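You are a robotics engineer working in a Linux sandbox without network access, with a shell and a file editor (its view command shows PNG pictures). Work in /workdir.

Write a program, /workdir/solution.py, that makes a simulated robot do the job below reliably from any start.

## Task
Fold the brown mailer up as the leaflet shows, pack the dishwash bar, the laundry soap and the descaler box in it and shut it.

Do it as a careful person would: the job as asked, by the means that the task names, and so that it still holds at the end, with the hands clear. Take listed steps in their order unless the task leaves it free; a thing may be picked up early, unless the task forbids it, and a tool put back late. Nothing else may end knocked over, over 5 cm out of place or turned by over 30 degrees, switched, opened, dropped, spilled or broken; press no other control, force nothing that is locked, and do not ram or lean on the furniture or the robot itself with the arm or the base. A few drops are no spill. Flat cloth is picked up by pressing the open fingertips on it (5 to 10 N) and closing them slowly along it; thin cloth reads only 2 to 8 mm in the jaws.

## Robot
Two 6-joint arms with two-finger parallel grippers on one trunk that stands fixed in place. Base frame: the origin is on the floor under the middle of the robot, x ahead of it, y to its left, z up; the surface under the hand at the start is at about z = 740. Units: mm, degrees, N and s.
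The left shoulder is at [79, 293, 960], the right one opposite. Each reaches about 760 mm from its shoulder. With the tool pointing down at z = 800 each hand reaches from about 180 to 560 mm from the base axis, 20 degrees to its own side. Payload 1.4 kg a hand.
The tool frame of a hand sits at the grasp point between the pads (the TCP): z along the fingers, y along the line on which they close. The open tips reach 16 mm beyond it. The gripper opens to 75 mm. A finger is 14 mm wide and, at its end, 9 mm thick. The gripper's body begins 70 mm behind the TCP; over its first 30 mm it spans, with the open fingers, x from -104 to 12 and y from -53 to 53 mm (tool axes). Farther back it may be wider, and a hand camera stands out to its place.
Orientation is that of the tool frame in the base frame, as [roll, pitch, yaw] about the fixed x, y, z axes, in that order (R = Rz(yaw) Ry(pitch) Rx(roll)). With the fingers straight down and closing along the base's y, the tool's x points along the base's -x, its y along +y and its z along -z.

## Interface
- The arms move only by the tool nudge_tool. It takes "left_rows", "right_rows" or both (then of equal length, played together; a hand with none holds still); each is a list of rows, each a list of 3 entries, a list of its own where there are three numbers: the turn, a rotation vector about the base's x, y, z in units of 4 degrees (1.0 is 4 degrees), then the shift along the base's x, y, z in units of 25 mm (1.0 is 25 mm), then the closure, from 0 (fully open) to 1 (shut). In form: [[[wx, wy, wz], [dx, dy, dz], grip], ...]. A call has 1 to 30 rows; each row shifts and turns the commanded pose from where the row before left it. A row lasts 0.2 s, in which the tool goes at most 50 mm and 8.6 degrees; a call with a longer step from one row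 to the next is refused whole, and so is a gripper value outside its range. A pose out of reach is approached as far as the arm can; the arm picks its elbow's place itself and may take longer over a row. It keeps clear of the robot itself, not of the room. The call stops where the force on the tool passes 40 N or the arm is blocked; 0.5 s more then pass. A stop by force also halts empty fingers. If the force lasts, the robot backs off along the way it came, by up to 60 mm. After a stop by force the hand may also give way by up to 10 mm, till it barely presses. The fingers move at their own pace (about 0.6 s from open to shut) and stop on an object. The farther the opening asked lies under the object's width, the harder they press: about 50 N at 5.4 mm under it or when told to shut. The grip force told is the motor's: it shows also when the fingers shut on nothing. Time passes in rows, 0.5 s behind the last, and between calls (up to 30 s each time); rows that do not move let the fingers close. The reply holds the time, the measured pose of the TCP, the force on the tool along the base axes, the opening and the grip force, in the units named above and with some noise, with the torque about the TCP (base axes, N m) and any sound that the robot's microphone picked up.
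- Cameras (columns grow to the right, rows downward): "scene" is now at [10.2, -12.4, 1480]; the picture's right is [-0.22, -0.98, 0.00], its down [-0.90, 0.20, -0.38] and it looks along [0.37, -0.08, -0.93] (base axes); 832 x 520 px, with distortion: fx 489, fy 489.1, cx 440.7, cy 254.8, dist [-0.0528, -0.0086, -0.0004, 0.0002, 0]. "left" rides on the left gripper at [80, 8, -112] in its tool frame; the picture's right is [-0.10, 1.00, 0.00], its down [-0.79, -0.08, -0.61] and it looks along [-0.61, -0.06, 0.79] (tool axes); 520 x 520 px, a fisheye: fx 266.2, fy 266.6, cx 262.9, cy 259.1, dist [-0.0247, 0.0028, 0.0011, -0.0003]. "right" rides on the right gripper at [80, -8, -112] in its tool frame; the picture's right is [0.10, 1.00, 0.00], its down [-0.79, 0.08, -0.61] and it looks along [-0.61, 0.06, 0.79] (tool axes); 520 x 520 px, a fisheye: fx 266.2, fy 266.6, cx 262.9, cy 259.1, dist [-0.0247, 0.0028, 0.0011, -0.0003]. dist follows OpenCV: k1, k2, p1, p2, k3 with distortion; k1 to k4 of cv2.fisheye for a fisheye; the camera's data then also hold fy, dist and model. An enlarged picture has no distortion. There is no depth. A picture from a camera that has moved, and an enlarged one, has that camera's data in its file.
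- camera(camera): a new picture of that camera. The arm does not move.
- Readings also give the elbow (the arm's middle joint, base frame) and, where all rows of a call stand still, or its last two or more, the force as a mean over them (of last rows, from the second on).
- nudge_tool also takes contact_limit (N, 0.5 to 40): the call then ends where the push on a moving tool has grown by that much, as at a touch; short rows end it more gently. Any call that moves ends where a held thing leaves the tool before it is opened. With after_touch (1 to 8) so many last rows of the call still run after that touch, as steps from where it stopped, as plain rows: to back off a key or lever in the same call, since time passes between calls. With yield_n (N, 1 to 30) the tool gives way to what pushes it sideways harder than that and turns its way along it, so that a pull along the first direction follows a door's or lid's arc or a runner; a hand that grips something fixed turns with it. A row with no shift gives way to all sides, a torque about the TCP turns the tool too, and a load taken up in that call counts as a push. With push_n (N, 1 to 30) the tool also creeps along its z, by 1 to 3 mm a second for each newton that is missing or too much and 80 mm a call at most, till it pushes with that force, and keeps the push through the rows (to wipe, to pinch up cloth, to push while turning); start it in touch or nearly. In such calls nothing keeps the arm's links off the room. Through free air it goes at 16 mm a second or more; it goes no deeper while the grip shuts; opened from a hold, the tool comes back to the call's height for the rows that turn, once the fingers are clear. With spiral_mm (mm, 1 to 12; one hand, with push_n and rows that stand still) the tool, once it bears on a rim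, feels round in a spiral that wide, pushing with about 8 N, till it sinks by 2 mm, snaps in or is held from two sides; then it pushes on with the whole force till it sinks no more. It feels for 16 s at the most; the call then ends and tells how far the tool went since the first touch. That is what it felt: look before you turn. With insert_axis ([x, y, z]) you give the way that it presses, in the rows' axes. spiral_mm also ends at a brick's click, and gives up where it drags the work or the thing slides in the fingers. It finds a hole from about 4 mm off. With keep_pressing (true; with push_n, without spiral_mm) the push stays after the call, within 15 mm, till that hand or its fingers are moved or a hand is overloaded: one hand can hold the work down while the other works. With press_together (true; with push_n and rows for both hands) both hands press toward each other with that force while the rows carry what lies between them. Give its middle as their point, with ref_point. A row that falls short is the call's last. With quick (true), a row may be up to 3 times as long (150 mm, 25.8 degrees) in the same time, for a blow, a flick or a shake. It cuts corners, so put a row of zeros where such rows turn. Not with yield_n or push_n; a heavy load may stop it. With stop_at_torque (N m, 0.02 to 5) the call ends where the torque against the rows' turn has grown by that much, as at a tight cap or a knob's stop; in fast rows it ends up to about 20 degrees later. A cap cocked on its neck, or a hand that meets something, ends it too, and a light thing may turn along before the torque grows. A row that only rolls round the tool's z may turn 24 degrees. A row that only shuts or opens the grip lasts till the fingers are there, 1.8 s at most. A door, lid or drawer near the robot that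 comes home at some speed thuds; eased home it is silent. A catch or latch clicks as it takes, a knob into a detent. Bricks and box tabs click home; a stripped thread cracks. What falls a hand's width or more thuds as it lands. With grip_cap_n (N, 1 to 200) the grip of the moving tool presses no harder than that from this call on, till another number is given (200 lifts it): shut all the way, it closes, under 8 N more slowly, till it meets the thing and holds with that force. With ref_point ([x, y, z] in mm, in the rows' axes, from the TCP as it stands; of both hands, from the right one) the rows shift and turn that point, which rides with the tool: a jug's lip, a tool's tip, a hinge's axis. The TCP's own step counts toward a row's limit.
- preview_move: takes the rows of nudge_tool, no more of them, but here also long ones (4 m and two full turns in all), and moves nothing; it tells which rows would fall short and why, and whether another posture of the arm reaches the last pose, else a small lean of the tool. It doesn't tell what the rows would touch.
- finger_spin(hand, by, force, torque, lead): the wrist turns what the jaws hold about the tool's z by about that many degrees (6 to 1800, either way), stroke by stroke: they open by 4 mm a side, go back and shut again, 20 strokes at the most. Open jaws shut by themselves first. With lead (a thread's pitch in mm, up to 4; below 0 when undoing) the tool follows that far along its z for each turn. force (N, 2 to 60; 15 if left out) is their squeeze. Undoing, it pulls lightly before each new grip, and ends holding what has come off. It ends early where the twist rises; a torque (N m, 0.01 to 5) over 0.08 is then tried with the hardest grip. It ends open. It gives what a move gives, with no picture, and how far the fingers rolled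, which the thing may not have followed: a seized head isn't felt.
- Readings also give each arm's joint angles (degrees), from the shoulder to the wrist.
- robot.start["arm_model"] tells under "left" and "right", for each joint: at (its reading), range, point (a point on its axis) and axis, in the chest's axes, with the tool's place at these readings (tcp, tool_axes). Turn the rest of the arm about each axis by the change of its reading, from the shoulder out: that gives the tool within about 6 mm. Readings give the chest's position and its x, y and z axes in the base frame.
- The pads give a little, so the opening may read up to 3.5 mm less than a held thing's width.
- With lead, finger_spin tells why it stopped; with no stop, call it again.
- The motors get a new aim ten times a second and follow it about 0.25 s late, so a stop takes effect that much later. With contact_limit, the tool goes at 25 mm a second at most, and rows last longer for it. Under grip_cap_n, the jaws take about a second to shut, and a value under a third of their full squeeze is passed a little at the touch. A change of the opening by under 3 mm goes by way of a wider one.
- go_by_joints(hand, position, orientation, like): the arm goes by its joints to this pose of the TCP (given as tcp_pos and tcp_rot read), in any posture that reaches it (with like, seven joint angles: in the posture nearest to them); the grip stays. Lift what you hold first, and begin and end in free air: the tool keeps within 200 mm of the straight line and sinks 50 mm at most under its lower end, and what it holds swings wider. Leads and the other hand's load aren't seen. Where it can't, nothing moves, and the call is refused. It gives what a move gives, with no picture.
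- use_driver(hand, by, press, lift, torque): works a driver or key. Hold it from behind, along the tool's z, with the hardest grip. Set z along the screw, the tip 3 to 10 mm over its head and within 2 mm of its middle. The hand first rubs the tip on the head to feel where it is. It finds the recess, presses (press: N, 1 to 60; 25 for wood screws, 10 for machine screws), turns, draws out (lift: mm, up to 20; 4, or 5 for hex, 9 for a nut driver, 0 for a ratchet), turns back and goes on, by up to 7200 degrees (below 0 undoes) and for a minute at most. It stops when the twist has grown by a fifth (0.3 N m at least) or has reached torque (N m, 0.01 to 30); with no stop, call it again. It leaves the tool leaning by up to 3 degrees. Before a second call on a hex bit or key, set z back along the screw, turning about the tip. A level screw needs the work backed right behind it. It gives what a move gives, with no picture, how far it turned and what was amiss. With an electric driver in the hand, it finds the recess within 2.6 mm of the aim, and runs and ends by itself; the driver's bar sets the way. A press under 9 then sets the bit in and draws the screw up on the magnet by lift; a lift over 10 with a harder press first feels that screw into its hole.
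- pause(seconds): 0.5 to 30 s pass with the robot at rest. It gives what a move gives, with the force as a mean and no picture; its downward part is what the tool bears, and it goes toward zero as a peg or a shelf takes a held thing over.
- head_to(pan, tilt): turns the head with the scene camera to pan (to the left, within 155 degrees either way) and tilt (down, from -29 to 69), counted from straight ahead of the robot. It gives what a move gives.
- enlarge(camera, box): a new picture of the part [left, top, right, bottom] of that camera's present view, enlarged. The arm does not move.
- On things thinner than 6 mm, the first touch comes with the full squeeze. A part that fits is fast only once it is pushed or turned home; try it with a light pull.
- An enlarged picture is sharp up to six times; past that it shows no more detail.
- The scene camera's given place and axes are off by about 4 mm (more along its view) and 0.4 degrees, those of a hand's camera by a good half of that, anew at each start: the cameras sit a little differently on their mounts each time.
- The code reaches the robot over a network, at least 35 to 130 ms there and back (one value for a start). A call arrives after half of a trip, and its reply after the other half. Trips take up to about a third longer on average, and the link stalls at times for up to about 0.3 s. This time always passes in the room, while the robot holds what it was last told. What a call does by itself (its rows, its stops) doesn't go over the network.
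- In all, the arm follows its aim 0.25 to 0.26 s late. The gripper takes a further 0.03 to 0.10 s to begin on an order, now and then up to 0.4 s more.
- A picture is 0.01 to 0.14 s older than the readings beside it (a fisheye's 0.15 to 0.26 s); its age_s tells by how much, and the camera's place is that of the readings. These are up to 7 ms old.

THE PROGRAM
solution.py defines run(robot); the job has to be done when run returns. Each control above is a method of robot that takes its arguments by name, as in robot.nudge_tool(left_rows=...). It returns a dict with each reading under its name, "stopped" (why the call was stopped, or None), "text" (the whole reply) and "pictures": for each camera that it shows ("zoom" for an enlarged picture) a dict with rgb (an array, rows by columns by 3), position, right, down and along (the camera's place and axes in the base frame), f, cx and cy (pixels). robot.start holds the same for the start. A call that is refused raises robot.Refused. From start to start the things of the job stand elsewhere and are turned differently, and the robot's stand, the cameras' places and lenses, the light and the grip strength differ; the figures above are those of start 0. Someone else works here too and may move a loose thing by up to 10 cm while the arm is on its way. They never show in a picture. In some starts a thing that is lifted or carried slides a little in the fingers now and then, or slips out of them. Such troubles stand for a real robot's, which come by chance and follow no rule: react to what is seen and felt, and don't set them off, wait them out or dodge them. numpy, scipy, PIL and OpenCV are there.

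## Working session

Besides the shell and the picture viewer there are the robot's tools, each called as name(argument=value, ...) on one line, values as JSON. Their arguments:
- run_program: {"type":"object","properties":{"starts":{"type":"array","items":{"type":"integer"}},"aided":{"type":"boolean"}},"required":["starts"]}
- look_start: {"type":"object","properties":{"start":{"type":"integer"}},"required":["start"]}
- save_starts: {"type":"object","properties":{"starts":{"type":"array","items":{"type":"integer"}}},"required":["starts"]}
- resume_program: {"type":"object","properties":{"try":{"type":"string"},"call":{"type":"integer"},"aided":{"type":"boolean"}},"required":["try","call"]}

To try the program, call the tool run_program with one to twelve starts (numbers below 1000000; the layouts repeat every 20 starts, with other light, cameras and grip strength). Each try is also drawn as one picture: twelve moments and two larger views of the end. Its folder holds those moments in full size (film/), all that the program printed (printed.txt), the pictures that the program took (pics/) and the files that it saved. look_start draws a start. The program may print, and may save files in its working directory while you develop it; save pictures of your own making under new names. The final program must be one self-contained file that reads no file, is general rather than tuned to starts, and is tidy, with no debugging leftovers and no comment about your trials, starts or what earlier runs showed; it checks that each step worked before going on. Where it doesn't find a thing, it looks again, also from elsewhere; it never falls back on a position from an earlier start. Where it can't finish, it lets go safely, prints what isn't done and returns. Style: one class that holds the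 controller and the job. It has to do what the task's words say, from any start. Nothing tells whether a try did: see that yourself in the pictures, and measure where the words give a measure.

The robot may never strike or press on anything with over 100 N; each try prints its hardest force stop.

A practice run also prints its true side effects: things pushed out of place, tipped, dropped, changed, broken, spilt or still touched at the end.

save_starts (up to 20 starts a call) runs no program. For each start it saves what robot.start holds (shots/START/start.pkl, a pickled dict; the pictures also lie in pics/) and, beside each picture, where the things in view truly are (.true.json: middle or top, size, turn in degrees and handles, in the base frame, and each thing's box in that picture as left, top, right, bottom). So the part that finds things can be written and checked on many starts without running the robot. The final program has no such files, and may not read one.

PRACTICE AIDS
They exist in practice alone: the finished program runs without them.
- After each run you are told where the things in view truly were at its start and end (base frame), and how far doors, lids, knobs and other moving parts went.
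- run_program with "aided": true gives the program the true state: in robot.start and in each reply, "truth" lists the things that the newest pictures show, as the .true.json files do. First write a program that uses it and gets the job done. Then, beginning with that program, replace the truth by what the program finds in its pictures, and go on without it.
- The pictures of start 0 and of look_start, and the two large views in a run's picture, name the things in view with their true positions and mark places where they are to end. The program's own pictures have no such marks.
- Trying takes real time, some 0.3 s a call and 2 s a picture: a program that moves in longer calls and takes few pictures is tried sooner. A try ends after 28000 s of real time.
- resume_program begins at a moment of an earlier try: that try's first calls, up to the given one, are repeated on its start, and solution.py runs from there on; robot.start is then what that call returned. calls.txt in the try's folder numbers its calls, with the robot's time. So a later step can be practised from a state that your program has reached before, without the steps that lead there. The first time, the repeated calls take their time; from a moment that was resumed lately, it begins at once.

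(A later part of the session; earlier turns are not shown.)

View /workdir/tmp/ends.png

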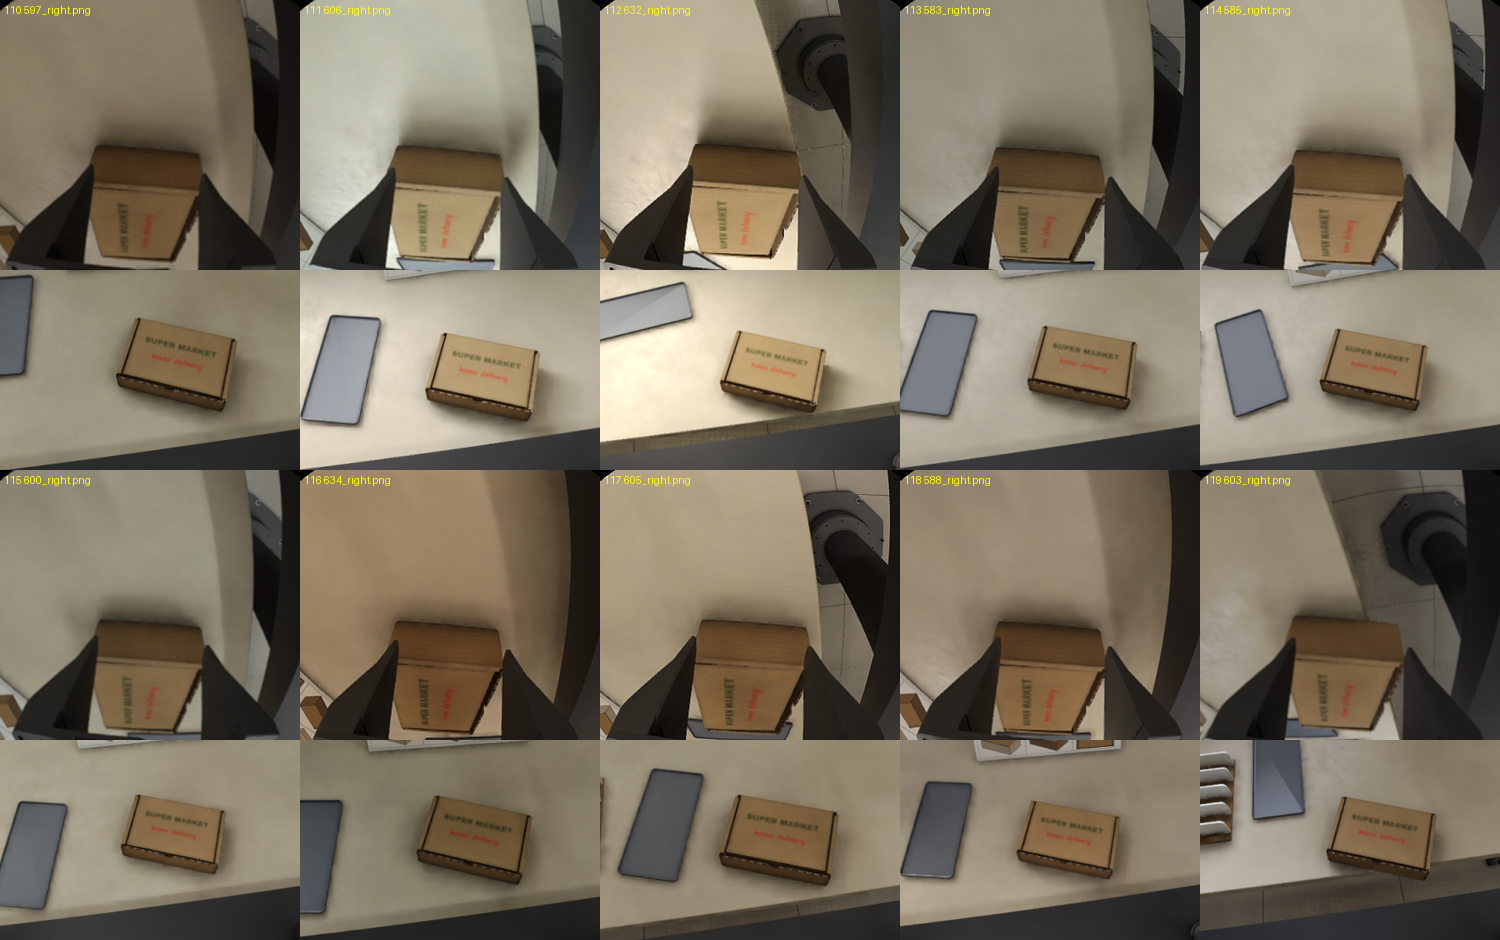

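```bash
cd /workdir && cmp solution.py runs/134_start110/solution.py && echo same; grep -n -i -E "note\(|print\(|truth|open\(|pickle|trial|start [0-9]|debug|imwrite|sleep" solution.py; sed -n 330,449p solution.py; tail -22 solution.py; python3 -m pyflakes solution.py 2>&1 | head; for s in 110 111 112 113 114 115 116 117 118 119; do echo -n "$s: "; grep -i -c -E "thud" runs/134_start$s/calls.txt; done | tr '\n' ' '; head -c 600 runs/134_start115/calls.txt; grep -i -h "stop" runs/134_start*/calls.txt | cut -c1-160 | head -30
```

```text
same
368:        trials = []
374:            trials.append((score.max(), axes, shifts[score.argmax(), 0]))
375:        best = max(trials, key=lambda trial: trial[0])[1:]
1819:                print(f"While letting go: {trouble}.")
1829:            print(f"Stopped because {trouble}. Not done: {', '.join(step[0] for step in left_to_do)}.")
1832:            print("The mailer is folded, packed and shut.")
            axes, origin = now[0] @ frames[name][0], now[0] @ frames[name][1] + now[1]
            sweep = np.cross(axes @ [out[1], -out[0], 0], points - origin - axes @ [*crease, 0])
            moved = np.isin(names, [n for n in PANELS if hangs_on(n, name)])
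            columns.append(np.radians((sweep * slope).sum(1) * moved)[:, None])
        jacobian, step = np.hstack(columns), np.zeros(len(x))
        for k in range(1, 7):
            miss = jacobian @ step - offset
            weight = 0.25 * seen / tolerance**2 / (1 + (miss / np.maximum(0.8 * tolerance, reach * 0.62**k))**2)**2
            information = jacobian.T @ (jacobian * weight[:, None]) + prior
            step -= np.linalg.solve(information, jacobian.T @ (weight * miss) + prior @ (x + step))
        x += step
        good = (seen > 0) & (np.abs(jacobian @ step - offset) < 1.5 * tolerance)
        fit = {"pose": now, "angles": bent, "change": x[:6], "spread": np.linalg.inv(information)[:6, :6],
               "found": int(good.sum()), "share": np.average(good, weights=lit * np.where(free, 1, 0.25))}
    return fit


def search_outline(view, pose, angles, span, twist):
    """The place on the table, within span and twist of a pose, that suits a view best."""
    points, normals, _, free = visible_edges(view, pose, angles)
    points, normals = points[free], normals[free]
    rim = (points - pose[1]) @ pose[0]
    ahead = rays(view, project(view, points) + 8 * normals) - rays(view, project(view, points))
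    ahead = ahead / np.linalg.norm(ahead, axis=1)[:, None] @ pose[0]
    keep = slice(None, None, max(1, len(rim) // 120))
    rim, ahead = rim[keep], ahead[keep]
    usable = (view["light"] > 0.3 * np.percentile(view["light"], 80)) & (view["brown"] > 0) & (view["red"] < 0.6)
    brown = cv2.GaussianBlur(np.clip(view["brown"], 0, 1.2), (0, 0), 1.5)
    size = np.array(brown.shape[::-1])

    def at(image, places):
        u, v = np.moveaxis(np.clip(np.round(project(view, places)).astype(int), 0, size - 1), -1, 0)
        return image[v, u]

    best = pose
    for step, margin in ((16, 14), (5, 6)):
        grid = np.arange(-span, span + 1, step)
        shifts = np.array([(x, y, 0) for x in grid for y in grid])[:, None] + best[1]
        trials = []
        for angle in np.arange(-twist, twist + 0.1, step / 4):
            axes = turn(UP, angle) @ best[0]
            inside, outside = (shifts + (rim + s * margin * ahead) @ axes.T for s in (-1, 1))
            drop = np.clip(at(brown, inside) - at(brown, outside), -0.25, 0.25)
            score = (drop * (at(usable, inside) & at(usable, outside))).mean(1)
            trials.append((score.max(), axes, shifts[score.argmax(), 0]))
        best = max(trials, key=lambda trial: trial[0])[1:]
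        span, twist = 15, 5
    return best


def fingertip_pixel(view, place, direction):
    """The pixel of the dark fingertip that is expected at a place, or None."""
    centre = project(view, place)
    along = project(view, place + direction) - centre
    along /= np.linalg.norm(along)
    across = np.array([-along[1], along[0]])
    scale = view["f"] / np.linalg.norm(place - view["position"])
    steps = np.arange(-10, 10, 0.1) * scale
    patch = sample(np.asarray(view["rgb"], np.float32).max(2),
                   centre + steps[:, None, None] * along + steps[None, :, None] * across)
    dark, bright = np.percentile(patch[:15], 8), np.median(patch[-40:])
    count, labels = cv2.connectedComponents((patch < (dark + bright) / 2).astype(np.uint8))
    if count < 2 or bright < 1.8 * dark or not labels[0].any():
        return None
    finger = labels == np.bincount(labels[0][labels[0] > 0]).argmax()
    end = np.flatnonzero(finger.sum(1) >= 6).max()
    columns = np.nonzero(finger[max(end - 10, 0):end + 1])[1]
    if end > len(steps) - 10 or np.ptp(columns) > 45:
        return None
    return centre + steps[end] * along + steps[columns].mean() * across


def fit_block(eye, outline, size, start):
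    """Fits the silhouette of an upright block to an outline on a level plane.

    Start holds guesses for its middle, whose height is kept, and its heading. Gives the mean miss and both.
    """
    compass = np.array([heading(degrees) for degrees in range(0, 360, 15)]).T
    corners = (np.indices((2, 2, 2)).reshape(3, -1).T - 0.5) * size

    def miss(x):
        sight = corners @ turn(UP, x[2]).T + [x[0], x[1], start[2]] - eye
        silhouette = eye + sight * (outline[0, 2] - eye[2]) / sight[:, 2:]
        return (silhouette @ compass).max(0) - (outline @ compass).max(0)

    fit = least_squares(miss, [start[0], start[1], start[3]], xtol=1e-3, ftol=1e-3)
    return np.sqrt(np.mean(fit.fun**2)), np.array([*fit.x[:2], start[2]]), fit.x[2]


def find_product(view, name, centre, span, fallen=True):
    """A product's middle and the heading of its long side, looked for within span of a place.

    If it may have fallen and is not seen lying flat, it is also looked for standing on its long edge.
    """
    length, width, thickness, channel, ratios = PRODUCTS[name]
    steps, height = np.arange(-span, span + 1.0), TABLE_Z + 12
    x, y = np.meshgrid(centre[0] + steps, centre[1] + steps)
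    plane = np.stack([x, y, np.full_like(x, height)], -1)
    pixels = project(view, plane).astype(np.float32)
    top = cv2.remap(np.asarray(view["rgb"]), pixels[..., 0], pixels[..., 1], cv2.INTER_LINEAR)
    top = cv2.GaussianBlur(top.astype(np.float32), (0, 0), 1.0) + 4
    mask = (top[..., [channel]] >= top * ratios).all(2).astype(np.uint8)
    mask = cv2.morphologyEx(mask, cv2.MORPH_OPEN, np.ones((3, 3)))
    mask = cv2.morphologyEx(mask, cv2.MORPH_CLOSE, cv2.getStructuringElement(cv2.MORPH_ELLIPSE, (27, 27)))
    lying, standing = [], []
    for contour in cv2.findContours(mask, cv2.RETR_EXTERNAL, cv2.CHAIN_APPROX_SIMPLE)[0]:
        (u, v), (a, b), angle = cv2.minAreaRect(contour)
        if max(a, b) < 40 or cv2.contourArea(cv2.convexHull(contour)) < 0.8 * a * b:
            continue
        place, angle = plane[0, 0] + [u, v, 0], angle + 90 * (a < b)
        miss = np.hypot(max(a, b) - length - 2, min(a, b) - width - 2)
        if miss < 22:
            lying.append((miss, place, angle))
        elif fallen:
            standing.append(fit_block(view["position"], plane[contour[:, 0, 1], contour[:, 0, 0]],
                                      (length, thickness, width), (*place[:2], TABLE_Z + width / 2, angle)))
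    fits = lying or [fit for fit in standing if fit[0] < 14]
    return min(fits, key=lambda fit: fit[0])[1:] if fits else None


        for action in ([self.put_back] if self.carried else []) + [self.get_clear]:
            try:
                action()
            except (RuntimeError, self.robot.Refused) as trouble:
                print(f"While letting go: {trouble}.")

    def do_job(self):
        left_to_do = self.steps()
        try:
            self.get_ready()
            while left_to_do:
                self.attempt(*left_to_do[0][1:])
                del left_to_do[0]
        except (RuntimeError, self.robot.Refused) as trouble:
            print(f"Stopped because {trouble}. Not done: {', '.join(step[0] for step in left_to_do)}.")
            self.give_up()
        else:
            print("The mailer is folded, packed and shut.")


def run(robot):
    MailerPacker(robot).do_job()
python3.13: No module named pyflakes
110: 0 111: 0 112: 0 113: 0 114: 0 115: 0 116: 0 117: 0 118: 0 119: 0 1 3.4 s nudge_tool
2 4.7 s head_to
3 4.8 s camera
4 8.3 s nudge_tool
5 8.4 s camera
6 11.6 s nudge_tool
7 11.7 s camera
8 11.8 s enlarge
9 11.9 s camera
10 13.9 s nudge_tool
11 14.0 s camera
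12 17.1 s nudge_tool
13 17.2 s camera
14 18.4 s nudge_tool
15 21.0 s nudge_tool
16 24.4 s nudge_tool
17 24.5 s camera
18 24.6 s enlarge
19 24.8 s camera
20 26.7 s nudge_tool
21 26.8 s camera
22 29.9 s nudge_tool
23 30.0 s camera
24 31.2 s nudge_tool
25 34.6 s nudge_tool
26 37.0 s nudge_tool
27 40.0 s nudge_tool
28 40.1 s camera
29 41.7 s nudge_tool
30 42.7 s nudge_tool
31 43.5 s nudge_tool
32 45.1 s nudge_
```

run_program(starts=[120,121,122,123,124,125,126,127,128,129])

```text
start 120: the program ran to its end; ended at 821 s after 544 calls; force stops 1, the hardest at 40 N; side effects: none; picture: runs/135_start120/film.png
truly, at the start (base frame, mm): brown mailer middle [272.0, -117.0, 741.0], turned -77.0 degrees; dishwash bar middle [530.0, 202.0, 752.0], turned 95.0 degrees; brown mailer inside top [276.0, -116.0, 743.0], turned -77.0 degrees; laundry soap middle [446.0, 189.0, 752.0], turned 98.0 degrees; descaler box middle [362.0, 177.0, 752.0], turned 102.0 degrees; bath cleaner card middle [196.0, 524.0, 778.0], turned -90.0 degrees; floor wash card middle [196.0, 636.0, 778.0], turned -90.0 degrees; shelf divider middle [310.0, 347.0, 775.0], turned 0.0 degrees; card holder middle [195.0, 692.0, 750.0], turned -90.0 degrees; shelf divider middle [260.0, 347.0, 775.0], turned 0.0 degrees; shelf divider middle [360.0, 347.0, 775.0], turned 0.0 degrees; toilet gel card middle [196.0, 748.0, 778.0], turned -90.0 degrees; shelf divider middle [410.0, 347.0, 775.0], turned 0.0 degrees; brown mailer front wall middle [177.0, -139.0, 741.0], turned to 0.0 degrees (shut 90.0, open 0.0); divider holder middle [360.0, 347.0, 750.0], turned -90.0 degrees; brown mailer back wall middle [367.0, -94.0, 741.0], turned to -0.0 degrees (shut 90.0, open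 0.0)
truly, at the end (base frame, mm): brown mailer middle [346.0, -95.0, 741.0], turned -110.0 degrees; dishwash bar middle [323.0, -149.0, 751.0], turned -20.0 degrees; brown mailer inside top [350.0, -97.0, 743.0], turned -110.0 degrees; laundry soap middle [341.0, -104.0, 751.0], turned 160.0 degrees; descaler box middle [366.0, -37.0, 751.0], turned 160.0 degrees; bath cleaner card middle [196.0, 524.0, 778.0], turned -90.0 degrees; shelf divider middle [260.0, 347.0, 775.0], turned 0.0 degrees; shelf divider middle [310.0, 347.0, 775.0], turned 0.0 degrees; shelf divider middle [360.0, 347.0, 775.0], turned 0.0 degrees; shelf divider middle [410.0, 347.0, 775.0], turned 0.0 degrees; divider holder middle [360.0, 347.0, 750.0], turned -90.0 degrees; shelf divider middle [460.0, 347.0, 775.0], turned 0.0 degrees; card holder middle [195.0, 692.0, 750.0], turned -90.0 degrees; brown mailer right wall top middle [310.0, -194.0, 804.0], turned to 90.5 degrees (shut 90.0, open 0.0); brown mailer right outer wall middle [309.0, -197.0, 773.0], turned to 89.5 degrees (shut 90.0, open 0.0); brown mailer right lid wing middle [318.0, -188.0, 778.0], turned to 89.1 degrees (shut 90.0, open 0.0)
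truly, parts that move: brown mailer front wall turns from 90 (shut) to 0 (open) degrees: 0 at the start, 0 to 147.4 on the way, 87 at the end; brown mailer back wall turns from 90 (shut) to 0 (open) degrees: -0 at the start, -0 to 145.2 on the way, 86.3 at the end; brown mailer right inner wall turns from 90 (shut) to 0 (open) degrees: 0 at the start, -0.1 to 110.4 on the way, 88.9 at the end; brown mailer right wall top turns from 90 (shut) to 0 (open) degrees: 0 at the start, -0.1 to 98.9 on the way, 90.5 at the end; brown mailer right back ear turns from 90 (shut) to 0 (open) degrees: 0 at the start, -20.3 to 162 on the way, 89.5 at the end; brown mailer right outer wall turns from 90 (shut) to 0 (open) degrees: 0 at the start, 0 to 90.5 on the way, 89.5 at the end; brown mailer right lid wing turns from 90 (shut) to 0 (open) degrees: 0 at the start, 0 to 172 on the way, 89.1 at the end; brown mailer lid turns from 90 (shut) to 0 (open) degrees: 0 at the start, -122.5 to 95.7 on the way, 95.7 at the end
The mailer is folded, packed and shut.

start 121: the program ran to its end; ended at 842 s after 576 calls; force stops 0; side effects: none; picture: runs/135_start121/film.png
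truly, at the start (base frame, mm): brown mailer middle [221.0, -178.0, 741.0], turned -94.0 degrees; dishwash bar middle [232.0, 182.0, 752.0], turned -95.0 degrees; brown mailer inside top [225.0, -179.0, 743.0], turned -94.0 degrees; laundry soap middle [317.0, 180.0, 752.0], turned -91.0 degrees; descaler box middle [402.0, 177.0, 752.0], turned -88.0 degrees; brown mailer left back ear middle [326.0, -50.0, 741.0], turned to 0.0 degrees (shut 90.0, open 0.0); brown mailer back wall middle [319.0, -185.0, 741.0], turned to -0.0 degrees (shut 90.0, open 0.0); shelf divider middle [260.0, 397.0, 775.0], turned 0.0 degrees; brown mailer left outer wall middle [230.0, -39.0, 741.0], turned to 0.0 degrees (shut 90.0, open 0.0); shelf divider middle [310.0, 397.0, 775.0], turned 0.0 degrees; brown mailer left lid wing middle [425.0, -71.0, 741.0], turned to 0.0 degrees (shut 90.0, open 0.0); brown mailer lid middle [415.0, -191.0, 741.0], turned to -0.0 degrees (shut 90.0, open 0.0); brown mailer left wall top middle [233.0, -4.0, 741.0], turned to 0.0 degrees (shut 90.0, open 0.0); shelf divider middle [360.0, 397.0, 775.0], turned 0.0 degrees; bath cleaner card middle [196.0, 574.0, 778.0], turned -90.0 degrees; brown mailer left inner wall middle [235.0, 30.0, 741.0], turned to 0.0 degrees (shut 90.0, open 0.0)
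truly, at the end (base frame, mm): brown mailer middle [330.0, -99.0, 741.0], turned -111.0 degrees; dishwash bar middle [303.0, -160.0, 751.0], turned -20.0 degrees; brown mailer inside top [334.0, -101.0, 743.0], turned -111.0 degrees; laundry soap middle [326.0, -108.0, 751.0], turned -21.0 degrees; descaler box middle [348.0, -43.0, 751.0], turned 160.0 degrees; shelf divider middle [260.0, 397.0, 775.0], turned 0.0 degrees; shelf divider middle [310.0, 397.0, 775.0], turned 0.0 degrees; shelf divider middle [360.0, 397.0, 775.0], turned 0.0 degrees; bath cleaner card middle [196.0, 574.0, 778.0], turned -90.0 degrees; shelf divider middle [410.0, 397.0, 775.0], turned 0.0 degrees; divider holder middle [360.0, 397.0, 750.0], turned -90.0 degrees; shelf divider middle [460.0, 397.0, 775.0], turned 0.0 degrees; brown mailer right wall top middle [293.0, -198.0, 804.0], turned to 91.2 degrees (shut 90.0, open 0.0); brown mailer right outer wall middle [291.0, -201.0, 773.0], turned to 89.5 degrees (shut 90.0, open 0.0); brown mailer right lid wing middle [299.0, -192.0, 779.0], turned to 89.1 degrees (shut 90.0, open 0.0); brown mailer right inner wall middle [294.0, -194.0, 773.0], turned to 88.2 degrees (shut 90.0, open 0.0)
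truly, parts that move: brown mailer left back ear turns from 90 (shut) to 0 (open) degrees: 0 at the start, -18.5 to 161.9 on the way, 89.6 at the end; brown mailer back wall turns from 90 (shut) to 0 (open) degrees: -0 at the start, -0 to 144.6 on the way, 87.2 at the end; brown mailer left outer wall turns from 90 (shut) to 0 (open) degrees: 0 at the start, 0 to 90.5 on the way, 89.6 at the end; brown mailer left lid wing turns from 90 (shut) to 0 (open) degrees: 0 at the start, 0 to 172 on the way, 92.9 at the end; brown mailer lid turns from 90 (shut) to 0 (open) degrees: -0 at the start, -122.3 to 94.9 on the way, 94.8 at the end; brown mailer left wall top turns from 90 (shut) to 0 (open) degrees: 0 at the start, 0 to 99.4 on the way, 92.5 at the end; brown mailer left inner wall turns from 90 (shut) to 0 (open) degrees: 0 at the start, 0 to 111.4 on the way, 86.9 at the end; brown mailer right inner wall turns from 90 (shut) to 0 (open) degrees: 0 at the start, -0.1 to 109.4 on the way, 88.2 at the end
The mailer is folded, packed and shut.

start 122: the program ran to its end; ended at 885 s after 578 calls; force stops 1, the hardest at 40 N; side effects: none; picture: runs/135_start122/film.png
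truly, at the start (base frame, mm): brown mailer middle [325.0, -84.0, 741.0], turned -100.0 degrees; dishwash bar middle [571.0, 237.0, 752.0], turned 91.0 degrees; brown mailer inside top [329.0, -85.0, 743.0], turned -100.0 degrees; laundry soap middle [486.0, 231.0, 752.0], turned 94.0 degrees; descaler box middle [402.0, 225.0, 752.0], turned 97.0 degrees; brown mailer front wall middle [229.0, -67.0, 741.0], turned to 0.0 degrees (shut 90.0, open 0.0); brown mailer right front ear middle [206.0, -200.0, 741.0], turned to -0.0 degrees (shut 90.0, open 0.0); shelf divider middle [360.0, 397.0, 775.0], turned 0.0 degrees; brown mailer right outer wall middle [301.0, -222.0, 741.0], turned to 0.0 degrees (shut 90.0, open 0.0); brown mailer left front ear middle [253.0, 65.0, 741.0], turned to -0.0 degrees (shut 90.0, open 0.0); shelf divider middle [410.0, 397.0, 775.0], turned 0.0 degrees; brown mailer left outer wall middle [349.0, 54.0, 741.0], turned to 0.0 degrees (shut 90.0, open 0.0); brown mailer back wall middle [422.0, -101.0, 741.0], turned to -0.0 degrees (shut 90.0, open 0.0); brown mailer left inner wall middle [361.0, 122.0, 741.0], turned to 0.0 degrees (shut 90.0, open 0.0); brown mailer right wall top middle [294.0, -257.0, 741.0], turned to 0.0 degrees (shut 90.0, open 0.0); brown mailer left wall top middle [355.0, 88.0, 741.0], turned to 0.0 degrees (shut 90.0, open 0.0)
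truly, at the end (base frame, mm): brown mailer middle [336.0, -87.0, 741.0], turned -113.0 degrees; dishwash bar middle [308.0, -140.0, 751.0], turned -22.0 degrees; brown mailer inside top [340.0, -88.0, 743.0], turned -113.0 degrees; laundry soap middle [327.0, -93.0, 751.0], turned 157.0 degrees; descaler box middle [360.0, -31.0, 751.0], turned -22.0 degrees; bath cleaner card middle [296.0, 574.0, 778.0], turned -90.0 degrees; shelf divider middle [360.0, 397.0, 775.0], turned 0.0 degrees; shelf divider middle [410.0, 397.0, 775.0], turned 0.0 degrees; floor wash card middle [296.0, 686.0, 778.0], turned -90.0 degrees; shelf divider middle [460.0, 397.0, 775.0], turned 0.0 degrees; divider holder middle [460.0, 397.0, 750.0], turned -90.0 degrees; shelf divider middle [510.0, 397.0, 775.0], turned 0.0 degrees; brown mailer right wall top middle [295.0, -184.0, 804.0], turned to 91.0 degrees (shut 90.0, open 0.0); card holder middle [295.0, 742.0, 750.0], turned -90.0 degrees; brown mailer right outer wall middle [294.0, -187.0, 773.0], turned to 89.5 degrees (shut 90.0, open 0.0); brown mailer right lid wing middle [303.0, -178.0, 778.0], turned to 89.4 degrees (shut 90.0, open 0.0)
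truly, parts that move: brown mailer front wall turns from 90 (shut) to 0 (open) degrees: 0 at the start, 0 to 145.5 on the way, 86.5 at the end; brown mailer right front ear turns from 90 (shut) to 0 (open) degrees: -0 at the start, -24.9 to 158.2 on the way, 89.6 at the end; brown mailer right outer wall turns from 90 (shut) to 0 (open) degrees: 0 at the start, 0 to 90.4 on the way, 89.5 at the end; brown mailer left front ear turns from 90 (shut) to 0 (open) degrees: -0 at the start, -24.9 to 154.4 on the way, 89.6 at the end; brown mailer left outer wall turns from 90 (shut) to 0 (open) degrees: 0 at the start, 0 to 90.4 on the way, 89.5 at the end; brown mailer back wall turns from 90 (shut) to 0 (open) degrees: -0 at the start, -0.1 to 145.5 on the way, 85.9 at the end; brown mailer left inner wall turns from 90 (shut) to 0 (open) degrees: 0 at the start, 0 to 111.6 on the way, 87.2 at the end; brown mailer right wall top turns from 90 (shut) to 0 (open) degrees: 0 at the start, -0.1 to 99.2 on the way, 91 at the end
The mailer is folded, packed and shut.

start 123: the program ran to its end; ended at 875 s after 564 calls; force stops 1, the hardest at 53 N; side effects: none; picture: runs/135_start123/film.png
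truly, at the start (base frame, mm): brown mailer middle [286.0, -107.0, 741.0], turned -83.0 degrees; dishwash bar middle [458.0, 279.0, 752.0], turned 86.0 degrees; brown mailer inside top [290.0, -107.0, 743.0], turned -83.0 degrees; laundry soap middle [373.0, 280.0, 752.0], turned 89.0 degrees; descaler box middle [288.0, 281.0, 752.0], turned 93.0 degrees; brown mailer left outer wall middle [270.0, 32.0, 741.0], turned to 0.0 degrees (shut 90.0, open 0.0); brown mailer left wall top middle [266.0, 66.0, 741.0], turned to 0.0 degrees (shut 90.0, open 0.0); brown mailer left back ear middle [367.0, 38.0, 741.0], turned to 0.0 degrees (shut 90.0, open 0.0); brown mailer left front ear middle [175.0, 16.0, 741.0], turned to -0.0 degrees (shut 90.0, open 0.0); brown mailer left inner wall middle [263.0, 100.0, 741.0], turned to 0.0 degrees (shut 90.0, open 0.0); brown mailer back wall middle [384.0, -96.0, 741.0], turned to -0.0 degrees (shut 90.0, open 0.0); brown mailer front wall middle [189.0, -119.0, 741.0], turned to 0.0 degrees (shut 90.0, open 0.0); picking tray middle [373.0, 280.0, 745.0], turned 89.0 degrees; brown mailer left lid wing middle [467.0, 35.0, 741.0], turned to 0.0 degrees (shut 90.0, open 0.0); brown mailer lid middle [480.0, -85.0, 741.0], turned to 0.0 degrees (shut 90.0, open 0.0); brown mailer right outer wall middle [302.0, -246.0, 741.0], turned to 0.0 degrees (shut 90.0, open 0.0)
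truly, at the end (base frame, mm): brown mailer middle [341.0, -90.0, 741.0], turned -112.0 degrees; dishwash bar middle [319.0, -146.0, 751.0], turned -21.0 degrees; brown mailer inside top [344.0, -92.0, 743.0], turned -112.0 degrees; laundry soap middle [335.0, -99.0, 751.0], turned -22.0 degrees; descaler box middle [365.0, -38.0, 751.0], turned -22.0 degrees; shelf divider middle [260.0, 447.0, 775.0], turned 0.0 degrees; shelf divider middle [310.0, 447.0, 775.0], turned 0.0 degrees; shelf divider middle [360.0, 447.0, 775.0], turned 0.0 degrees; shelf divider middle [410.0, 447.0, 775.0], turned 0.0 degrees; divider holder middle [360.0, 447.0, 750.0], turned -90.0 degrees; shelf divider middle [460.0, 447.0, 775.0], turned 0.0 degrees; brown mailer right wall top middle [302.0, -188.0, 804.0], turned to 91.4 degrees (shut 90.0, open 0.0); picking tray middle [375.0, 280.0, 745.0], turned 89.0 degrees; brown mailer right outer wall middle [301.0, -191.0, 773.0], turned to 89.5 degrees (shut 90.0, open 0.0); brown mailer right inner wall middle [304.0, -185.0, 773.0], turned to 87.9 degrees (shut 90.0, open 0.0); brown mailer right lid wing middle [310.0, -181.0, 779.0], turned to 94.1 degrees (shut 90.0, open 0.0)
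truly, parts that move: brown mailer left outer wall turns from 90 (shut) to 0 (open) degrees: 0 at the start, 0 to 90.4 on the way, 89.5 at the end; brown mailer left wall top turns from 90 (shut) to 0 (open) degrees: 0 at the start, 0 to 99.3 on the way, 91.9 at the end; brown mailer left back ear turns from 90 (shut) to 0 (open) degrees: 0 at the start, -25.3 to 155 on the way, 89.5 at the end; brown mailer left front ear turns from 90 (shut) to 0 (open) degrees: -0 at the start, -25 to 152.5 on the way, 89.5 at the end; brown mailer left inner wall turns from 90 (shut) to 0 (open) degrees: 0 at the start, 0 to 112 on the way, 87.4 at the end; brown mailer back wall turns from 90 (shut) to 0 (open) degrees: -0 at the start, -0.1 to 147.2 on the way, 86.4 at the end; brown mailer front wall turns from 90 (shut) to 0 (open) degrees: 0 at the start, 0 to 145.5 on the way, 86.1 at the end; brown mailer left lid wing turns from 90 (shut) to 0 (open) degrees: 0 at the start, 0 to 172 on the way, 92.6 at the end
The mailer is folded, packed and shut.

start 124: the program ran to its end; ended at 844 s after 577 calls; force stops 0; side effects: none; picture: runs/135_start124/film.png
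truly, at the start (base frame, mm): brown mailer middle [285.0, -275.0, 741.0], turned -74.0 degrees; dishwash bar middle [292.0, 187.0, 752.0], turned -98.0 degrees; brown mailer inside top [288.0, -273.0, 743.0], turned -74.0 degrees; laundry soap middle [377.0, 180.0, 752.0], turned -95.0 degrees; descaler box middle [462.0, 173.0, 752.0], turned -91.0 degrees; brown mailer left inner wall middle [228.0, -73.0, 741.0], turned to 0.0 degrees (shut 90.0, open 0.0); brown mailer left wall top middle [237.0, -106.0, 741.0], turned to 0.0 degrees (shut 90.0, open 0.0); brown mailer left outer wall middle [246.0, -140.0, 741.0], turned to 0.0 degrees (shut 90.0, open 0.0); brown mailer left back ear middle [341.0, -118.0, 741.0], turned to 0.0 degrees (shut 90.0, open 0.0); picking tray middle [377.0, 180.0, 745.0], turned -95.0 degrees; brown mailer back wall middle [379.0, -248.0, 741.0], turned to -0.0 degrees (shut 90.0, open 0.0); brown mailer left front ear middle [155.0, -171.0, 741.0], turned to -0.0 degrees (shut 90.0, open 0.0); brown mailer left lid wing middle [440.0, -105.0, 741.0], turned to 0.0 degrees (shut 90.0, open 0.0); brown mailer front wall middle [191.0, -301.0, 741.0], turned to 0.0 degrees (shut 90.0, open 0.0); brown mailer lid middle [472.0, -221.0, 741.0], turned to 0.0 degrees (shut 90.0, open 0.0); shelf divider middle [260.0, 347.0, 775.0], turned 0.0 degrees
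truly, at the end (base frame, mm): brown mailer middle [352.0, -93.0, 741.0], turned -113.0 degrees; dishwash bar middle [327.0, -150.0, 751.0], turned -22.0 degrees; brown mailer inside top [356.0, -95.0, 743.0], turned -113.0 degrees; laundry soap middle [350.0, -103.0, 751.0], turned -23.0 degrees; descaler box middle [375.0, -39.0, 751.0], turned -23.0 degrees; bath cleaner card middle [196.0, 524.0, 778.0], turned -90.0 degrees; shelf divider middle [260.0, 347.0, 775.0], turned 0.0 degrees; shelf divider middle [310.0, 347.0, 775.0], turned 0.0 degrees; shelf divider middle [360.0, 347.0, 775.0], turned 0.0 degrees; shelf divider middle [410.0, 347.0, 775.0], turned 0.0 degrees; divider holder middle [360.0, 347.0, 750.0], turned -90.0 degrees; shelf divider middle [460.0, 347.0, 775.0], turned 0.0 degrees; card holder middle [195.0, 692.0, 750.0], turned -90.0 degrees; brown mailer right wall top middle [311.0, -190.0, 805.0], turned to 90.4 degrees (shut 90.0, open 0.0); brown mailer right outer wall middle [310.0, -193.0, 773.0], turned to 89.5 degrees (shut 90.0, open 0.0); brown mailer right lid wing middle [318.0, -184.0, 779.0], turned to 90.1 degrees (shut 90.0, open 0.0)
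truly, parts that move: brown mailer left inner wall turns from 90 (shut) to 0 (open) degrees: 0 at the start, 0 to 111.7 on the way, 86.8 at the end; brown mailer left wall top turns from 90 (shut) to 0 (open) degrees: 0 at the start, 0 to 99.6 on the way, 92.5 at the end; brown mailer left outer wall turns from 90 (shut) to 0 (open) degrees: 0 at the start, 0 to 90.4 on the way, 89.6 at the end; brown mailer left back ear turns from 90 (shut) to 0 (open) degrees: 0 at the start, -38.3 to 158.4 on the way, 89.5 at the end; brown mailer back wall turns from 90 (shut) to 0 (open) degrees: -0 at the start, -0 to 151.4 on the way, 87 at the end; brown mailer left front ear turns from 90 (shut) to 0 (open) degrees: -0 at the start, -45.3 to 152.4 on the way, 89.6 at the end; brown mailer left lid wing turns from 90 (shut) to 0 (open) degrees: 0 at the start, 0 to 172 on the way, 91.5 at the end; brown mailer front wall turns from 90 (shut) to 0 (open) degrees: 0 at the start, 0 to 151.3 on the way, 88.4 at the end
The mailer is folded, packed and shut.

start 125: the program ran to its end; ended at 836 s after 557 calls; force stops 0; side effects: none; picture: runs/135_start125/film.png
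truly, at the start (base frame, mm): brown mailer middle [302.0, -256.0, 741.0], turned -55.0 degrees; dishwash bar middle [449.0, 157.0, 752.0], turned 95.0 degrees; brown mailer inside top [305.0, -253.0, 743.0], turned -55.0 degrees; laundry soap middle [365.0, 145.0, 752.0], turned 98.0 degrees; descaler box middle [281.0, 133.0, 752.0], turned 102.0 degrees; shelf divider middle [360.0, 347.0, 775.0], turned 0.0 degrees; shelf divider middle [310.0, 347.0, 775.0], turned 0.0 degrees; shelf divider middle [410.0, 347.0, 775.0], turned 0.0 degrees; brown mailer right outer wall middle [382.0, -371.0, 741.0], turned to 0.0 degrees (shut 90.0, open 0.0); brown mailer right back ear middle [458.0, -311.0, 741.0], turned to 0.0 degrees (shut 90.0, open 0.0); brown mailer back wall middle [382.0, -200.0, 741.0], turned to -0.0 degrees (shut 90.0, open 0.0); bath cleaner card middle [196.0, 524.0, 778.0], turned -90.0 degrees; shelf divider middle [260.0, 347.0, 775.0], turned 0.0 degrees; brown mailer right wall top middle [401.0, -399.0, 741.0], turned to 0.0 degrees (shut 90.0, open 0.0); shelf divider middle [460.0, 347.0, 775.0], turned 0.0 degrees; divider holder middle [360.0, 347.0, 750.0], turned -90.0 degrees
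truly, at the end (base frame, mm): brown mailer middle [339.0, -90.0, 741.0], turned -112.0 degrees; dishwash bar middle [317.0, -144.0, 751.0], turned 159.0 degrees; brown mailer inside top [343.0, -92.0, 743.0], turned -112.0 degrees; laundry soap middle [342.0, -74.0, 751.0], turned 158.0 degrees; descaler box middle [363.0, -32.0, 759.0], turned 158.0 degrees; bath cleaner card middle [196.0, 524.0, 778.0], turned -90.0 degrees; shelf divider middle [260.0, 347.0, 775.0], turned 0.0 degrees; shelf divider middle [310.0, 347.0, 775.0], turned 0.0 degrees; shelf divider middle [360.0, 347.0, 775.0], turned 0.0 degrees; shelf divider middle [410.0, 347.0, 775.0], turned 0.0 degrees; divider holder middle [360.0, 347.0, 750.0], turned -90.0 degrees; shelf divider middle [460.0, 347.0, 775.0], turned 0.0 degrees; card holder middle [195.0, 692.0, 750.0], turned -90.0 degrees; brown mailer right wall top middle [300.0, -188.0, 804.0], turned to 91.5 degrees (shut 90.0, open 0.0); brown mailer right outer wall middle [299.0, -191.0, 773.0], turned to 89.5 degrees (shut 90.0, open 0.0); brown mailer right lid wing middle [307.0, -182.0, 778.0], turned to 89.8 degrees (shut 90.0, open 0.0)
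truly, parts that move: brown mailer right outer wall turns from 90 (shut) to 0 (open) degrees: 0 at the start, 0 to 90.5 on the way, 89.5 at the end; brown mailer right back ear turns from 90 (shut) to 0 (open) degrees: 0 at the start, -19.1 to 160.4 on the way, 89.6 at the end; brown mailer back wall turns from 90 (shut) to 0 (open) degrees: -0 at the start, -0.1 to 145 on the way, 86.9 at the end; brown mailer right wall top turns from 90 (shut) to 0 (open) degrees: 0 at the start, -0.2 to 99.4 on the way, 91.5 at the end; brown mailer right front ear turns from 90 (shut) to 0 (open) degrees: -0 at the start, -27.9 to 159.4 on the way, 89.6 at the end; brown mailer right inner wall turns from 90 (shut) to 0 (open) degrees: 0 at the start, -0.1 to 111.4 on the way, 87.9 at the end; brown mailer right lid wing turns from 90 (shut) to 0 (open) degrees: 0 at the start, 0 to 172 on the way, 89.8 at the end; brown mailer lid turns from 90 (shut) to 0 (open) degrees: 0 at the start, -122 to 95.2 on the way, 95.1 at the end
The mailer is folded, packed and shut.

start 126: the program ran to its end; ended at 878 s after 592 calls; force stops 1, the hardest at 40 N; side effects: none; picture: runs/135_start126/film.png
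truly, at the start (base frame, mm): brown mailer middle [282.0, -136.0, 741.0], turned -116.0 degrees; dishwash bar middle [269.0, 276.0, 752.0], turned -108.0 degrees; brown mailer inside top [286.0, -137.0, 743.0], turned -116.0 degrees; laundry soap middle [352.0, 254.0, 752.0], turned -105.0 degrees; descaler box middle [434.0, 232.0, 752.0], turned -101.0 degrees; brown mailer left front ear middle [253.0, 28.0, 741.0], turned to -0.0 degrees (shut 90.0, open 0.0); brown mailer left outer wall middle [343.0, -9.0, 741.0], turned to 0.0 degrees (shut 90.0, open 0.0); brown mailer front wall middle [194.0, -93.0, 741.0], turned to 0.0 degrees (shut 90.0, open 0.0); brown mailer left wall top middle [358.0, 22.0, 741.0], turned to 0.0 degrees (shut 90.0, open 0.0); brown mailer left inner wall middle [373.0, 53.0, 741.0], turned to 0.0 degrees (shut 90.0, open 0.0); brown mailer left back ear middle [428.0, -56.0, 741.0], turned to 0.0 degrees (shut 90.0, open 0.0); brown mailer back wall middle [370.0, -178.0, 741.0], turned to -0.0 degrees (shut 90.0, open 0.0); picking tray middle [352.0, 254.0, 745.0], turned -105.0 degrees; brown mailer right front ear middle [136.0, -215.0, 741.0], turned to -0.0 degrees (shut 90.0, open 0.0); shelf divider middle [310.0, 447.0, 775.0], turned 0.0 degrees; brown mailer right outer wall middle [221.0, -262.0, 741.0], turned to 0.0 degrees (shut 90.0, open 0.0)
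truly, at the end (base frame, mm): brown mailer middle [313.0, -83.0, 741.0], turned -108.0 degrees; dishwash bar middle [293.0, -142.0, 751.0], turned 163.0 degrees; brown mailer inside top [317.0, -84.0, 743.0], turned -108.0 degrees; laundry soap middle [313.0, -94.0, 751.0], turned 164.0 degrees; descaler box middle [330.0, -28.0, 751.0], turned 164.0 degrees; shelf divider middle [260.0, 447.0, 775.0], turned 0.0 degrees; shelf divider middle [310.0, 447.0, 775.0], turned 0.0 degrees; shelf divider middle [360.0, 447.0, 775.0], turned 0.0 degrees; shelf divider middle [410.0, 447.0, 775.0], turned 0.0 degrees; divider holder middle [360.0, 447.0, 750.0], turned -90.0 degrees; shelf divider middle [460.0, 447.0, 775.0], turned 0.0 degrees; brown mailer right wall top middle [280.0, -183.0, 804.0], turned to 90.4 degrees (shut 90.0, open 0.0); picking tray middle [357.0, 253.0, 745.0], turned -105.0 degrees; brown mailer right outer wall middle [279.0, -186.0, 773.0], turned to 89.5 degrees (shut 90.0, open 0.0); brown mailer right lid wing middle [289.0, -177.0, 778.0], turned to 90.5 degrees (shut 90.0, open 0.0); brown mailer right inner wall middle [282.0, -179.0, 773.0], turned to 88.9 degrees (shut 90.0, open 0.0)
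truly, parts that move: brown mailer left front ear turns from 90 (shut) to 0 (open) degrees: -0 at the start, -29 to 155.4 on the way, 89.6 at the end; brown mailer left outer wall turns from 90 (shut) to 0 (open) degrees: 0 at the start, 0 to 90.4 on the way, 89.5 at the end; brown mailer front wall turns from 90 (shut) to 0 (open) degrees: 0 at the start, 0 to 147.3 on the way, 87.1 at the end; brown mailer left wall top turns from 90 (shut) to 0 (open) degrees: 0 at the start, 0 to 99.9 on the way, 92.4 at the end; brown mailer left inner wall turns from 90 (shut) to 0 (open) degrees: 0 at the start, 0 to 111.2 on the way, 86.9 at the end; brown mailer left back ear turns from 90 (shut) to 0 (open) degrees: 0 at the start, -18.4 to 148.9 on the way, 89.6 at the end; brown mailer back wall turns from 90 (shut) to 0 (open) degrees: -0 at the start, -0.1 to 144.4 on the way, 85 at the end; brown mailer right front ear turns from 90 (shut) to 0 (open) degrees: -0 at the start, -29 to 161.2 on the way, 89.6 at the end
The mailer is folded, packed and shut.

start 127: the program ran to its end; ended at 831 s after 564 calls; force stops 1, the hardest at 40 N; side effects: none; picture: runs/135_start127/film.png
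truly, at the start (base frame, mm): brown mailer middle [284.0, -142.0, 741.0], turned -83.0 degrees; dishwash bar middle [263.0, 218.0, 752.0], turned -104.0 degrees; brown mailer inside top [288.0, -142.0, 743.0], turned -83.0 degrees; laundry soap middle [346.0, 203.0, 752.0], turned -100.0 degrees; descaler box middle [430.0, 188.0, 752.0], turned -97.0 degrees; brown mailer left outer wall middle [268.0, -3.0, 741.0], turned to 0.0 degrees (shut 90.0, open 0.0); brown mailer left wall top middle [264.0, 31.0, 741.0], turned to 0.0 degrees (shut 90.0, open 0.0); brown mailer left front ear middle [173.0, -19.0, 741.0], turned to -0.0 degrees (shut 90.0, open 0.0); brown mailer front wall middle [187.0, -153.0, 741.0], turned to 0.0 degrees (shut 90.0, open 0.0); brown mailer left back ear middle [365.0, 3.0, 741.0], turned to 0.0 degrees (shut 90.0, open 0.0); brown mailer back wall middle [382.0, -131.0, 741.0], turned to -0.0 degrees (shut 90.0, open 0.0); picking tray middle [346.0, 203.0, 745.0], turned -100.0 degrees; brown mailer left inner wall middle [260.0, 66.0, 741.0], turned to 0.0 degrees (shut 90.0, open 0.0); brown mailer left lid wing middle [465.0, 0.0, 741.0], turned to 0.0 degrees (shut 90.0, open 0.0); brown mailer right outer wall middle [300.0, -281.0, 741.0], turned to 0.0 degrees (shut 90.0, open 0.0); brown mailer lid middle [477.0, -120.0, 741.0], turned to 0.0 degrees (shut 90.0, open 0.0)
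truly, at the end (base frame, mm): brown mailer middle [348.0, -96.0, 741.0], turned -109.0 degrees; dishwash bar middle [323.0, -153.0, 751.0], turned 162.0 degrees; brown mailer inside top [352.0, -97.0, 743.0], turned -109.0 degrees; laundry soap middle [342.0, -107.0, 751.0], turned 163.0 degrees; descaler box middle [367.0, -38.0, 751.0], turned 160.0 degrees; shelf divider middle [260.0, 447.0, 775.0], turned 0.0 degrees; shelf divider middle [310.0, 447.0, 775.0], turned 0.0 degrees; shelf divider middle [360.0, 447.0, 775.0], turned 0.0 degrees; shelf divider middle [410.0, 447.0, 775.0], turned 0.0 degrees; divider holder middle [360.0, 447.0, 750.0], turned -90.0 degrees; shelf divider middle [460.0, 447.0, 775.0], turned 0.0 degrees; brown mailer right wall top middle [313.0, -195.0, 804.0], turned to 90.6 degrees (shut 90.0, open 0.0); brown mailer right outer wall middle [312.0, -199.0, 773.0], turned to 89.5 degrees (shut 90.0, open 0.0); brown mailer right inner wall middle [314.0, -192.0, 773.0], turned to 88.8 degrees (shut 90.0, open 0.0); brown mailer right lid wing middle [321.0, -188.0, 779.0], turned to 94.9 degrees (shut 90.0, open 0.0); brown mailer right front ear middle [277.0, -183.0, 773.0], turned to 89.6 degrees (shut 90.0, open 0.0)
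truly, parts that move: brown mailer left outer wall turns from 90 (shut) to 0 (open) degrees: 0 at the start, 0 to 90.4 on the way, 89.5 at the end; brown mailer left wall top turns from 90 (shut) to 0 (open) degrees: 0 at the start, 0 to 99.6 on the way, 92.2 at the end; brown mailer left front ear turns from 90 (shut) to 0 (open) degrees: -0 at the start, -27.9 to 152.6 on the way, 89.6 at the end; brown mailer front wall turns from 90 (shut) to 0 (open) degrees: 0 at the start, 0 to 147 on the way, 86.7 at the end; brown mailer left back ear turns from 90 (shut) to 0 (open) degrees: 0 at the start, -24.2 to 154.2 on the way, 89.5 at the end; brown mailer back wall turns from 90 (shut) to 0 (open) degrees: -0 at the start, -0.1 to 147 on the way, 86 at the end; brown mailer left inner wall turns from 90 (shut) to 0 (open) degrees: 0 at the start, 0 to 111.4 on the way, 87.1 at the end; brown mailer left lid wing turns from 90 (shut) to 0 (open) degrees: 0 at the start, 0 to 172 on the way, 92.1 at the end
The mailer is folded, packed and shut.

start 128: the program ran to its end; ended at 881 s after 557 calls; force stops 2, the hardest at 40 N; side effects: none; picture: runs/135_start128/film.png
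truly, at the start (base frame, mm): brown mailer middle [235.0, -159.0, 741.0], turned -92.0 degrees; dishwash bar middle [427.0, 243.0, 752.0], turned 70.0 degrees; brown mailer inside top [239.0, -159.0, 743.0], turned -92.0 degrees; laundry soap middle [345.0, 267.0, 752.0], turned 74.0 degrees; descaler box middle [263.0, 291.0, 752.0], turned 77.0 degrees; picking tray middle [345.0, 267.0, 745.0], turned 74.0 degrees; brown mailer left back ear middle [337.0, -28.0, 741.0], turned to 0.0 degrees (shut 90.0, open 0.0); brown mailer back wall middle [333.0, -163.0, 741.0], turned to -0.0 degrees (shut 90.0, open 0.0); brown mailer left outer wall middle [241.0, -19.0, 741.0], turned to 0.0 degrees (shut 90.0, open 0.0); brown mailer left lid wing middle [436.0, -47.0, 741.0], turned to 0.0 degrees (shut 90.0, open 0.0); brown mailer left wall top middle [242.0, 16.0, 741.0], turned to 0.0 degrees (shut 90.0, open 0.0); brown mailer lid middle [430.0, -167.0, 741.0], turned to -0.0 degrees (shut 90.0, open 0.0); brown mailer left inner wall middle [244.0, 50.0, 741.0], turned to 0.0 degrees (shut 90.0, open 0.0); brown mailer left front ear middle [144.0, -21.0, 741.0], turned to -0.0 degrees (shut 90.0, open 0.0); brown mailer front wall middle [138.0, -155.0, 741.0], turned to 0.0 degrees (shut 90.0, open 0.0); shelf divider middle [310.0, 447.0, 775.0], turned 0.0 degrees
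truly, at the end (base frame, mm): brown mailer middle [339.0, -100.0, 741.0], turned -111.0 degrees; dishwash bar middle [315.0, -158.0, 751.0], turned -21.0 degrees; brown mailer inside top [343.0, -101.0, 743.0], turned -111.0 degrees; laundry soap middle [331.0, -107.0, 751.0], turned -20.0 degrees; descaler box middle [357.0, -43.0, 751.0], turned -21.0 degrees; shelf divider middle [260.0, 447.0, 775.0], turned 0.0 degrees; shelf divider middle [310.0, 447.0, 775.0], turned 0.0 degrees; shelf divider middle [360.0, 447.0, 775.0], turned 0.0 degrees; shelf divider middle [410.0, 447.0, 775.0], turned 0.0 degrees; divider holder middle [360.0, 447.0, 750.0], turned -90.0 degrees; shelf divider middle [460.0, 447.0, 775.0], turned 0.0 degrees; picking tray middle [347.0, 267.0, 745.0], turned 74.0 degrees; brown mailer right wall top middle [301.0, -198.0, 804.0], turned to 91.6 degrees (shut 90.0, open 0.0); brown mailer right outer wall middle [300.0, -201.0, 773.0], turned to 89.5 degrees (shut 90.0, open 0.0); brown mailer right inner wall middle [302.0, -194.0, 773.0], turned to 87.8 degrees (shut 90.0, open 0.0); brown mailer right lid wing middle [309.0, -190.0, 779.0], turned to 93.7 degrees (shut 90.0, open 0.0)
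truly, parts that move: brown mailer left back ear turns from 90 (shut) to 0 (open) degrees: 0 at the start, -19.1 to 153.2 on the way, 89.6 at the end; brown mailer back wall turns from 90 (shut) to 0 (open) degrees: -0 at the start, -0.1 to 144.8 on the way, 86.6 at the end; brown mailer left outer wall turns from 90 (shut) to 0 (open) degrees: 0 at the start, 0 to 90.5 on the way, 89.5 at the end; brown mailer left lid wing turns from 90 (shut) to 0 (open) degrees: 0 at the start, 0 to 172 on the way, 91.5 at the end; brown mailer left wall top turns from 90 (shut) to 0 (open) degrees: 0 at the start, 0 to 99.8 on the way, 91.3 at the end; brown mailer lid turns from 90 (shut) to 0 (open) degrees: -0 at the start, -121.4 to 95.4 on the way, 95.4 at the end; brown mailer left inner wall turns from 90 (shut) to 0 (open) degrees: 0 at the start, 0 to 110.6 on the way, 88 at the end; brown mailer left front ear turns from 90 (shut) to 0 (open) degrees: -0 at the start, -28 to 152.3 on the way, 89.6 at the end
The mailer is folded, packed and shut.

start 129: the program ran to its end; ended at 881 s after 560 calls; force stops 1, the hardest at 40 N; side effects: none; picture: runs/135_start129/film.png
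truly, at the start (base frame, mm): brown mailer middle [383.0, -268.0, 741.0], turned -71.0 degrees; dishwash bar middle [559.0, 227.0, 752.0], turned 176.0 degrees; brown mailer inside top [387.0, -267.0, 743.0], turned -71.0 degrees; laundry soap middle [558.0, 142.0, 752.0], turned 180.0 degrees; descaler box middle [558.0, 57.0, 752.0], turned -177.0 degrees; bath cleaner card middle [296.0, 524.0, 778.0], turned -90.0 degrees; shelf divider middle [360.0, 347.0, 775.0], turned 0.0 degrees; shelf divider middle [410.0, 347.0, 775.0], turned 0.0 degrees; brown mailer left front ear middle [247.0, -173.0, 741.0], turned to -0.0 degrees (shut 90.0, open 0.0); brown mailer left outer wall middle [337.0, -136.0, 741.0], turned to 0.0 degrees (shut 90.0, open 0.0); brown mailer left wall top middle [326.0, -103.0, 741.0], turned to 0.0 degrees (shut 90.0, open 0.0); floor wash card middle [296.0, 636.0, 778.0], turned -90.0 degrees; shelf divider middle [460.0, 347.0, 775.0], turned 0.0 degrees; brown mailer left inner wall middle [314.0, -71.0, 741.0], turned to 0.0 degrees (shut 90.0, open 0.0); brown mailer front wall middle [291.0, -300.0, 741.0], turned to 0.0 degrees (shut 90.0, open 0.0); divider holder middle [460.0, 347.0, 750.0], turned -90.0 degrees
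truly, at the end (base frame, mm): brown mailer middle [334.0, -86.0, 741.0], turned -112.0 degrees; dishwash bar middle [313.0, -144.0, 751.0], turned 159.0 degrees; brown mailer inside top [338.0, -88.0, 743.0], turned -112.0 degrees; laundry soap middle [330.0, -96.0, 751.0], turned 160.0 degrees; descaler box middle [357.0, -33.0, 751.0], turned 159.0 degrees; bath cleaner card middle [296.0, 524.0, 778.0], turned -90.0 degrees; floor wash card middle [296.0, 636.0, 778.0], turned -90.0 degrees; shelf divider middle [360.0, 347.0, 775.0], turned 0.0 degrees; shelf divider middle [410.0, 347.0, 775.0], turned 0.0 degrees; shelf divider middle [460.0, 347.0, 775.0], turned 0.0 degrees; card holder middle [295.0, 692.0, 750.0], turned -90.0 degrees; toilet gel card middle [296.0, 748.0, 778.0], turned -90.0 degrees; divider holder middle [460.0, 347.0, 750.0], turned -90.0 degrees; brown mailer right wall top middle [295.0, -184.0, 804.0], turned to 90.5 degrees (shut 90.0, open 0.0); shelf divider middle [510.0, 347.0, 775.0], turned 0.0 degrees; brown mailer right outer wall middle [294.0, -187.0, 773.0], turned to 89.5 degrees (shut 90.0, open 0.0)
truly, parts that move: brown mailer left front ear turns from 90 (shut) to 0 (open) degrees: -0 at the start, -26.9 to 162.7 on the way, 89.5 at the end; brown mailer left outer wall turns from 90 (shut) to 0 (open) degrees: 0 at the start, 0 to 90.4 on the way, 89.5 at the end; brown mailer left wall top turns from 90 (shut) to 0 (open) degrees: 0 at the start, 0 to 99.6 on the way, 92.4 at the end; brown mailer left inner wall turns from 90 (shut) to 0 (open) degrees: 0 at the start, 0 to 111.6 on the way, 86.9 at the end; brown mailer front wall turns from 90 (shut) to 0 (open) degrees: 0 at the start, 0 to 146.1 on the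 way, 85.6 at the end; brown mailer right front ear turns from 90 (shut) to 0 (open) degrees: -0 at the start, -26.9 to 149.7 on the way, 89.5 at the end; brown mailer right outer wall turns from 90 (shut) to 0 (open) degrees: 0 at the start, -0.3 to 90.4 on the way, 89.5 at the end; brown mailer right wall top turns from 90 (shut) to 0 (open) degrees: 0 at the start, -0.1 to 98.7 on the way, 90.5 at the end
The mailer is folded, packed and shut.
```

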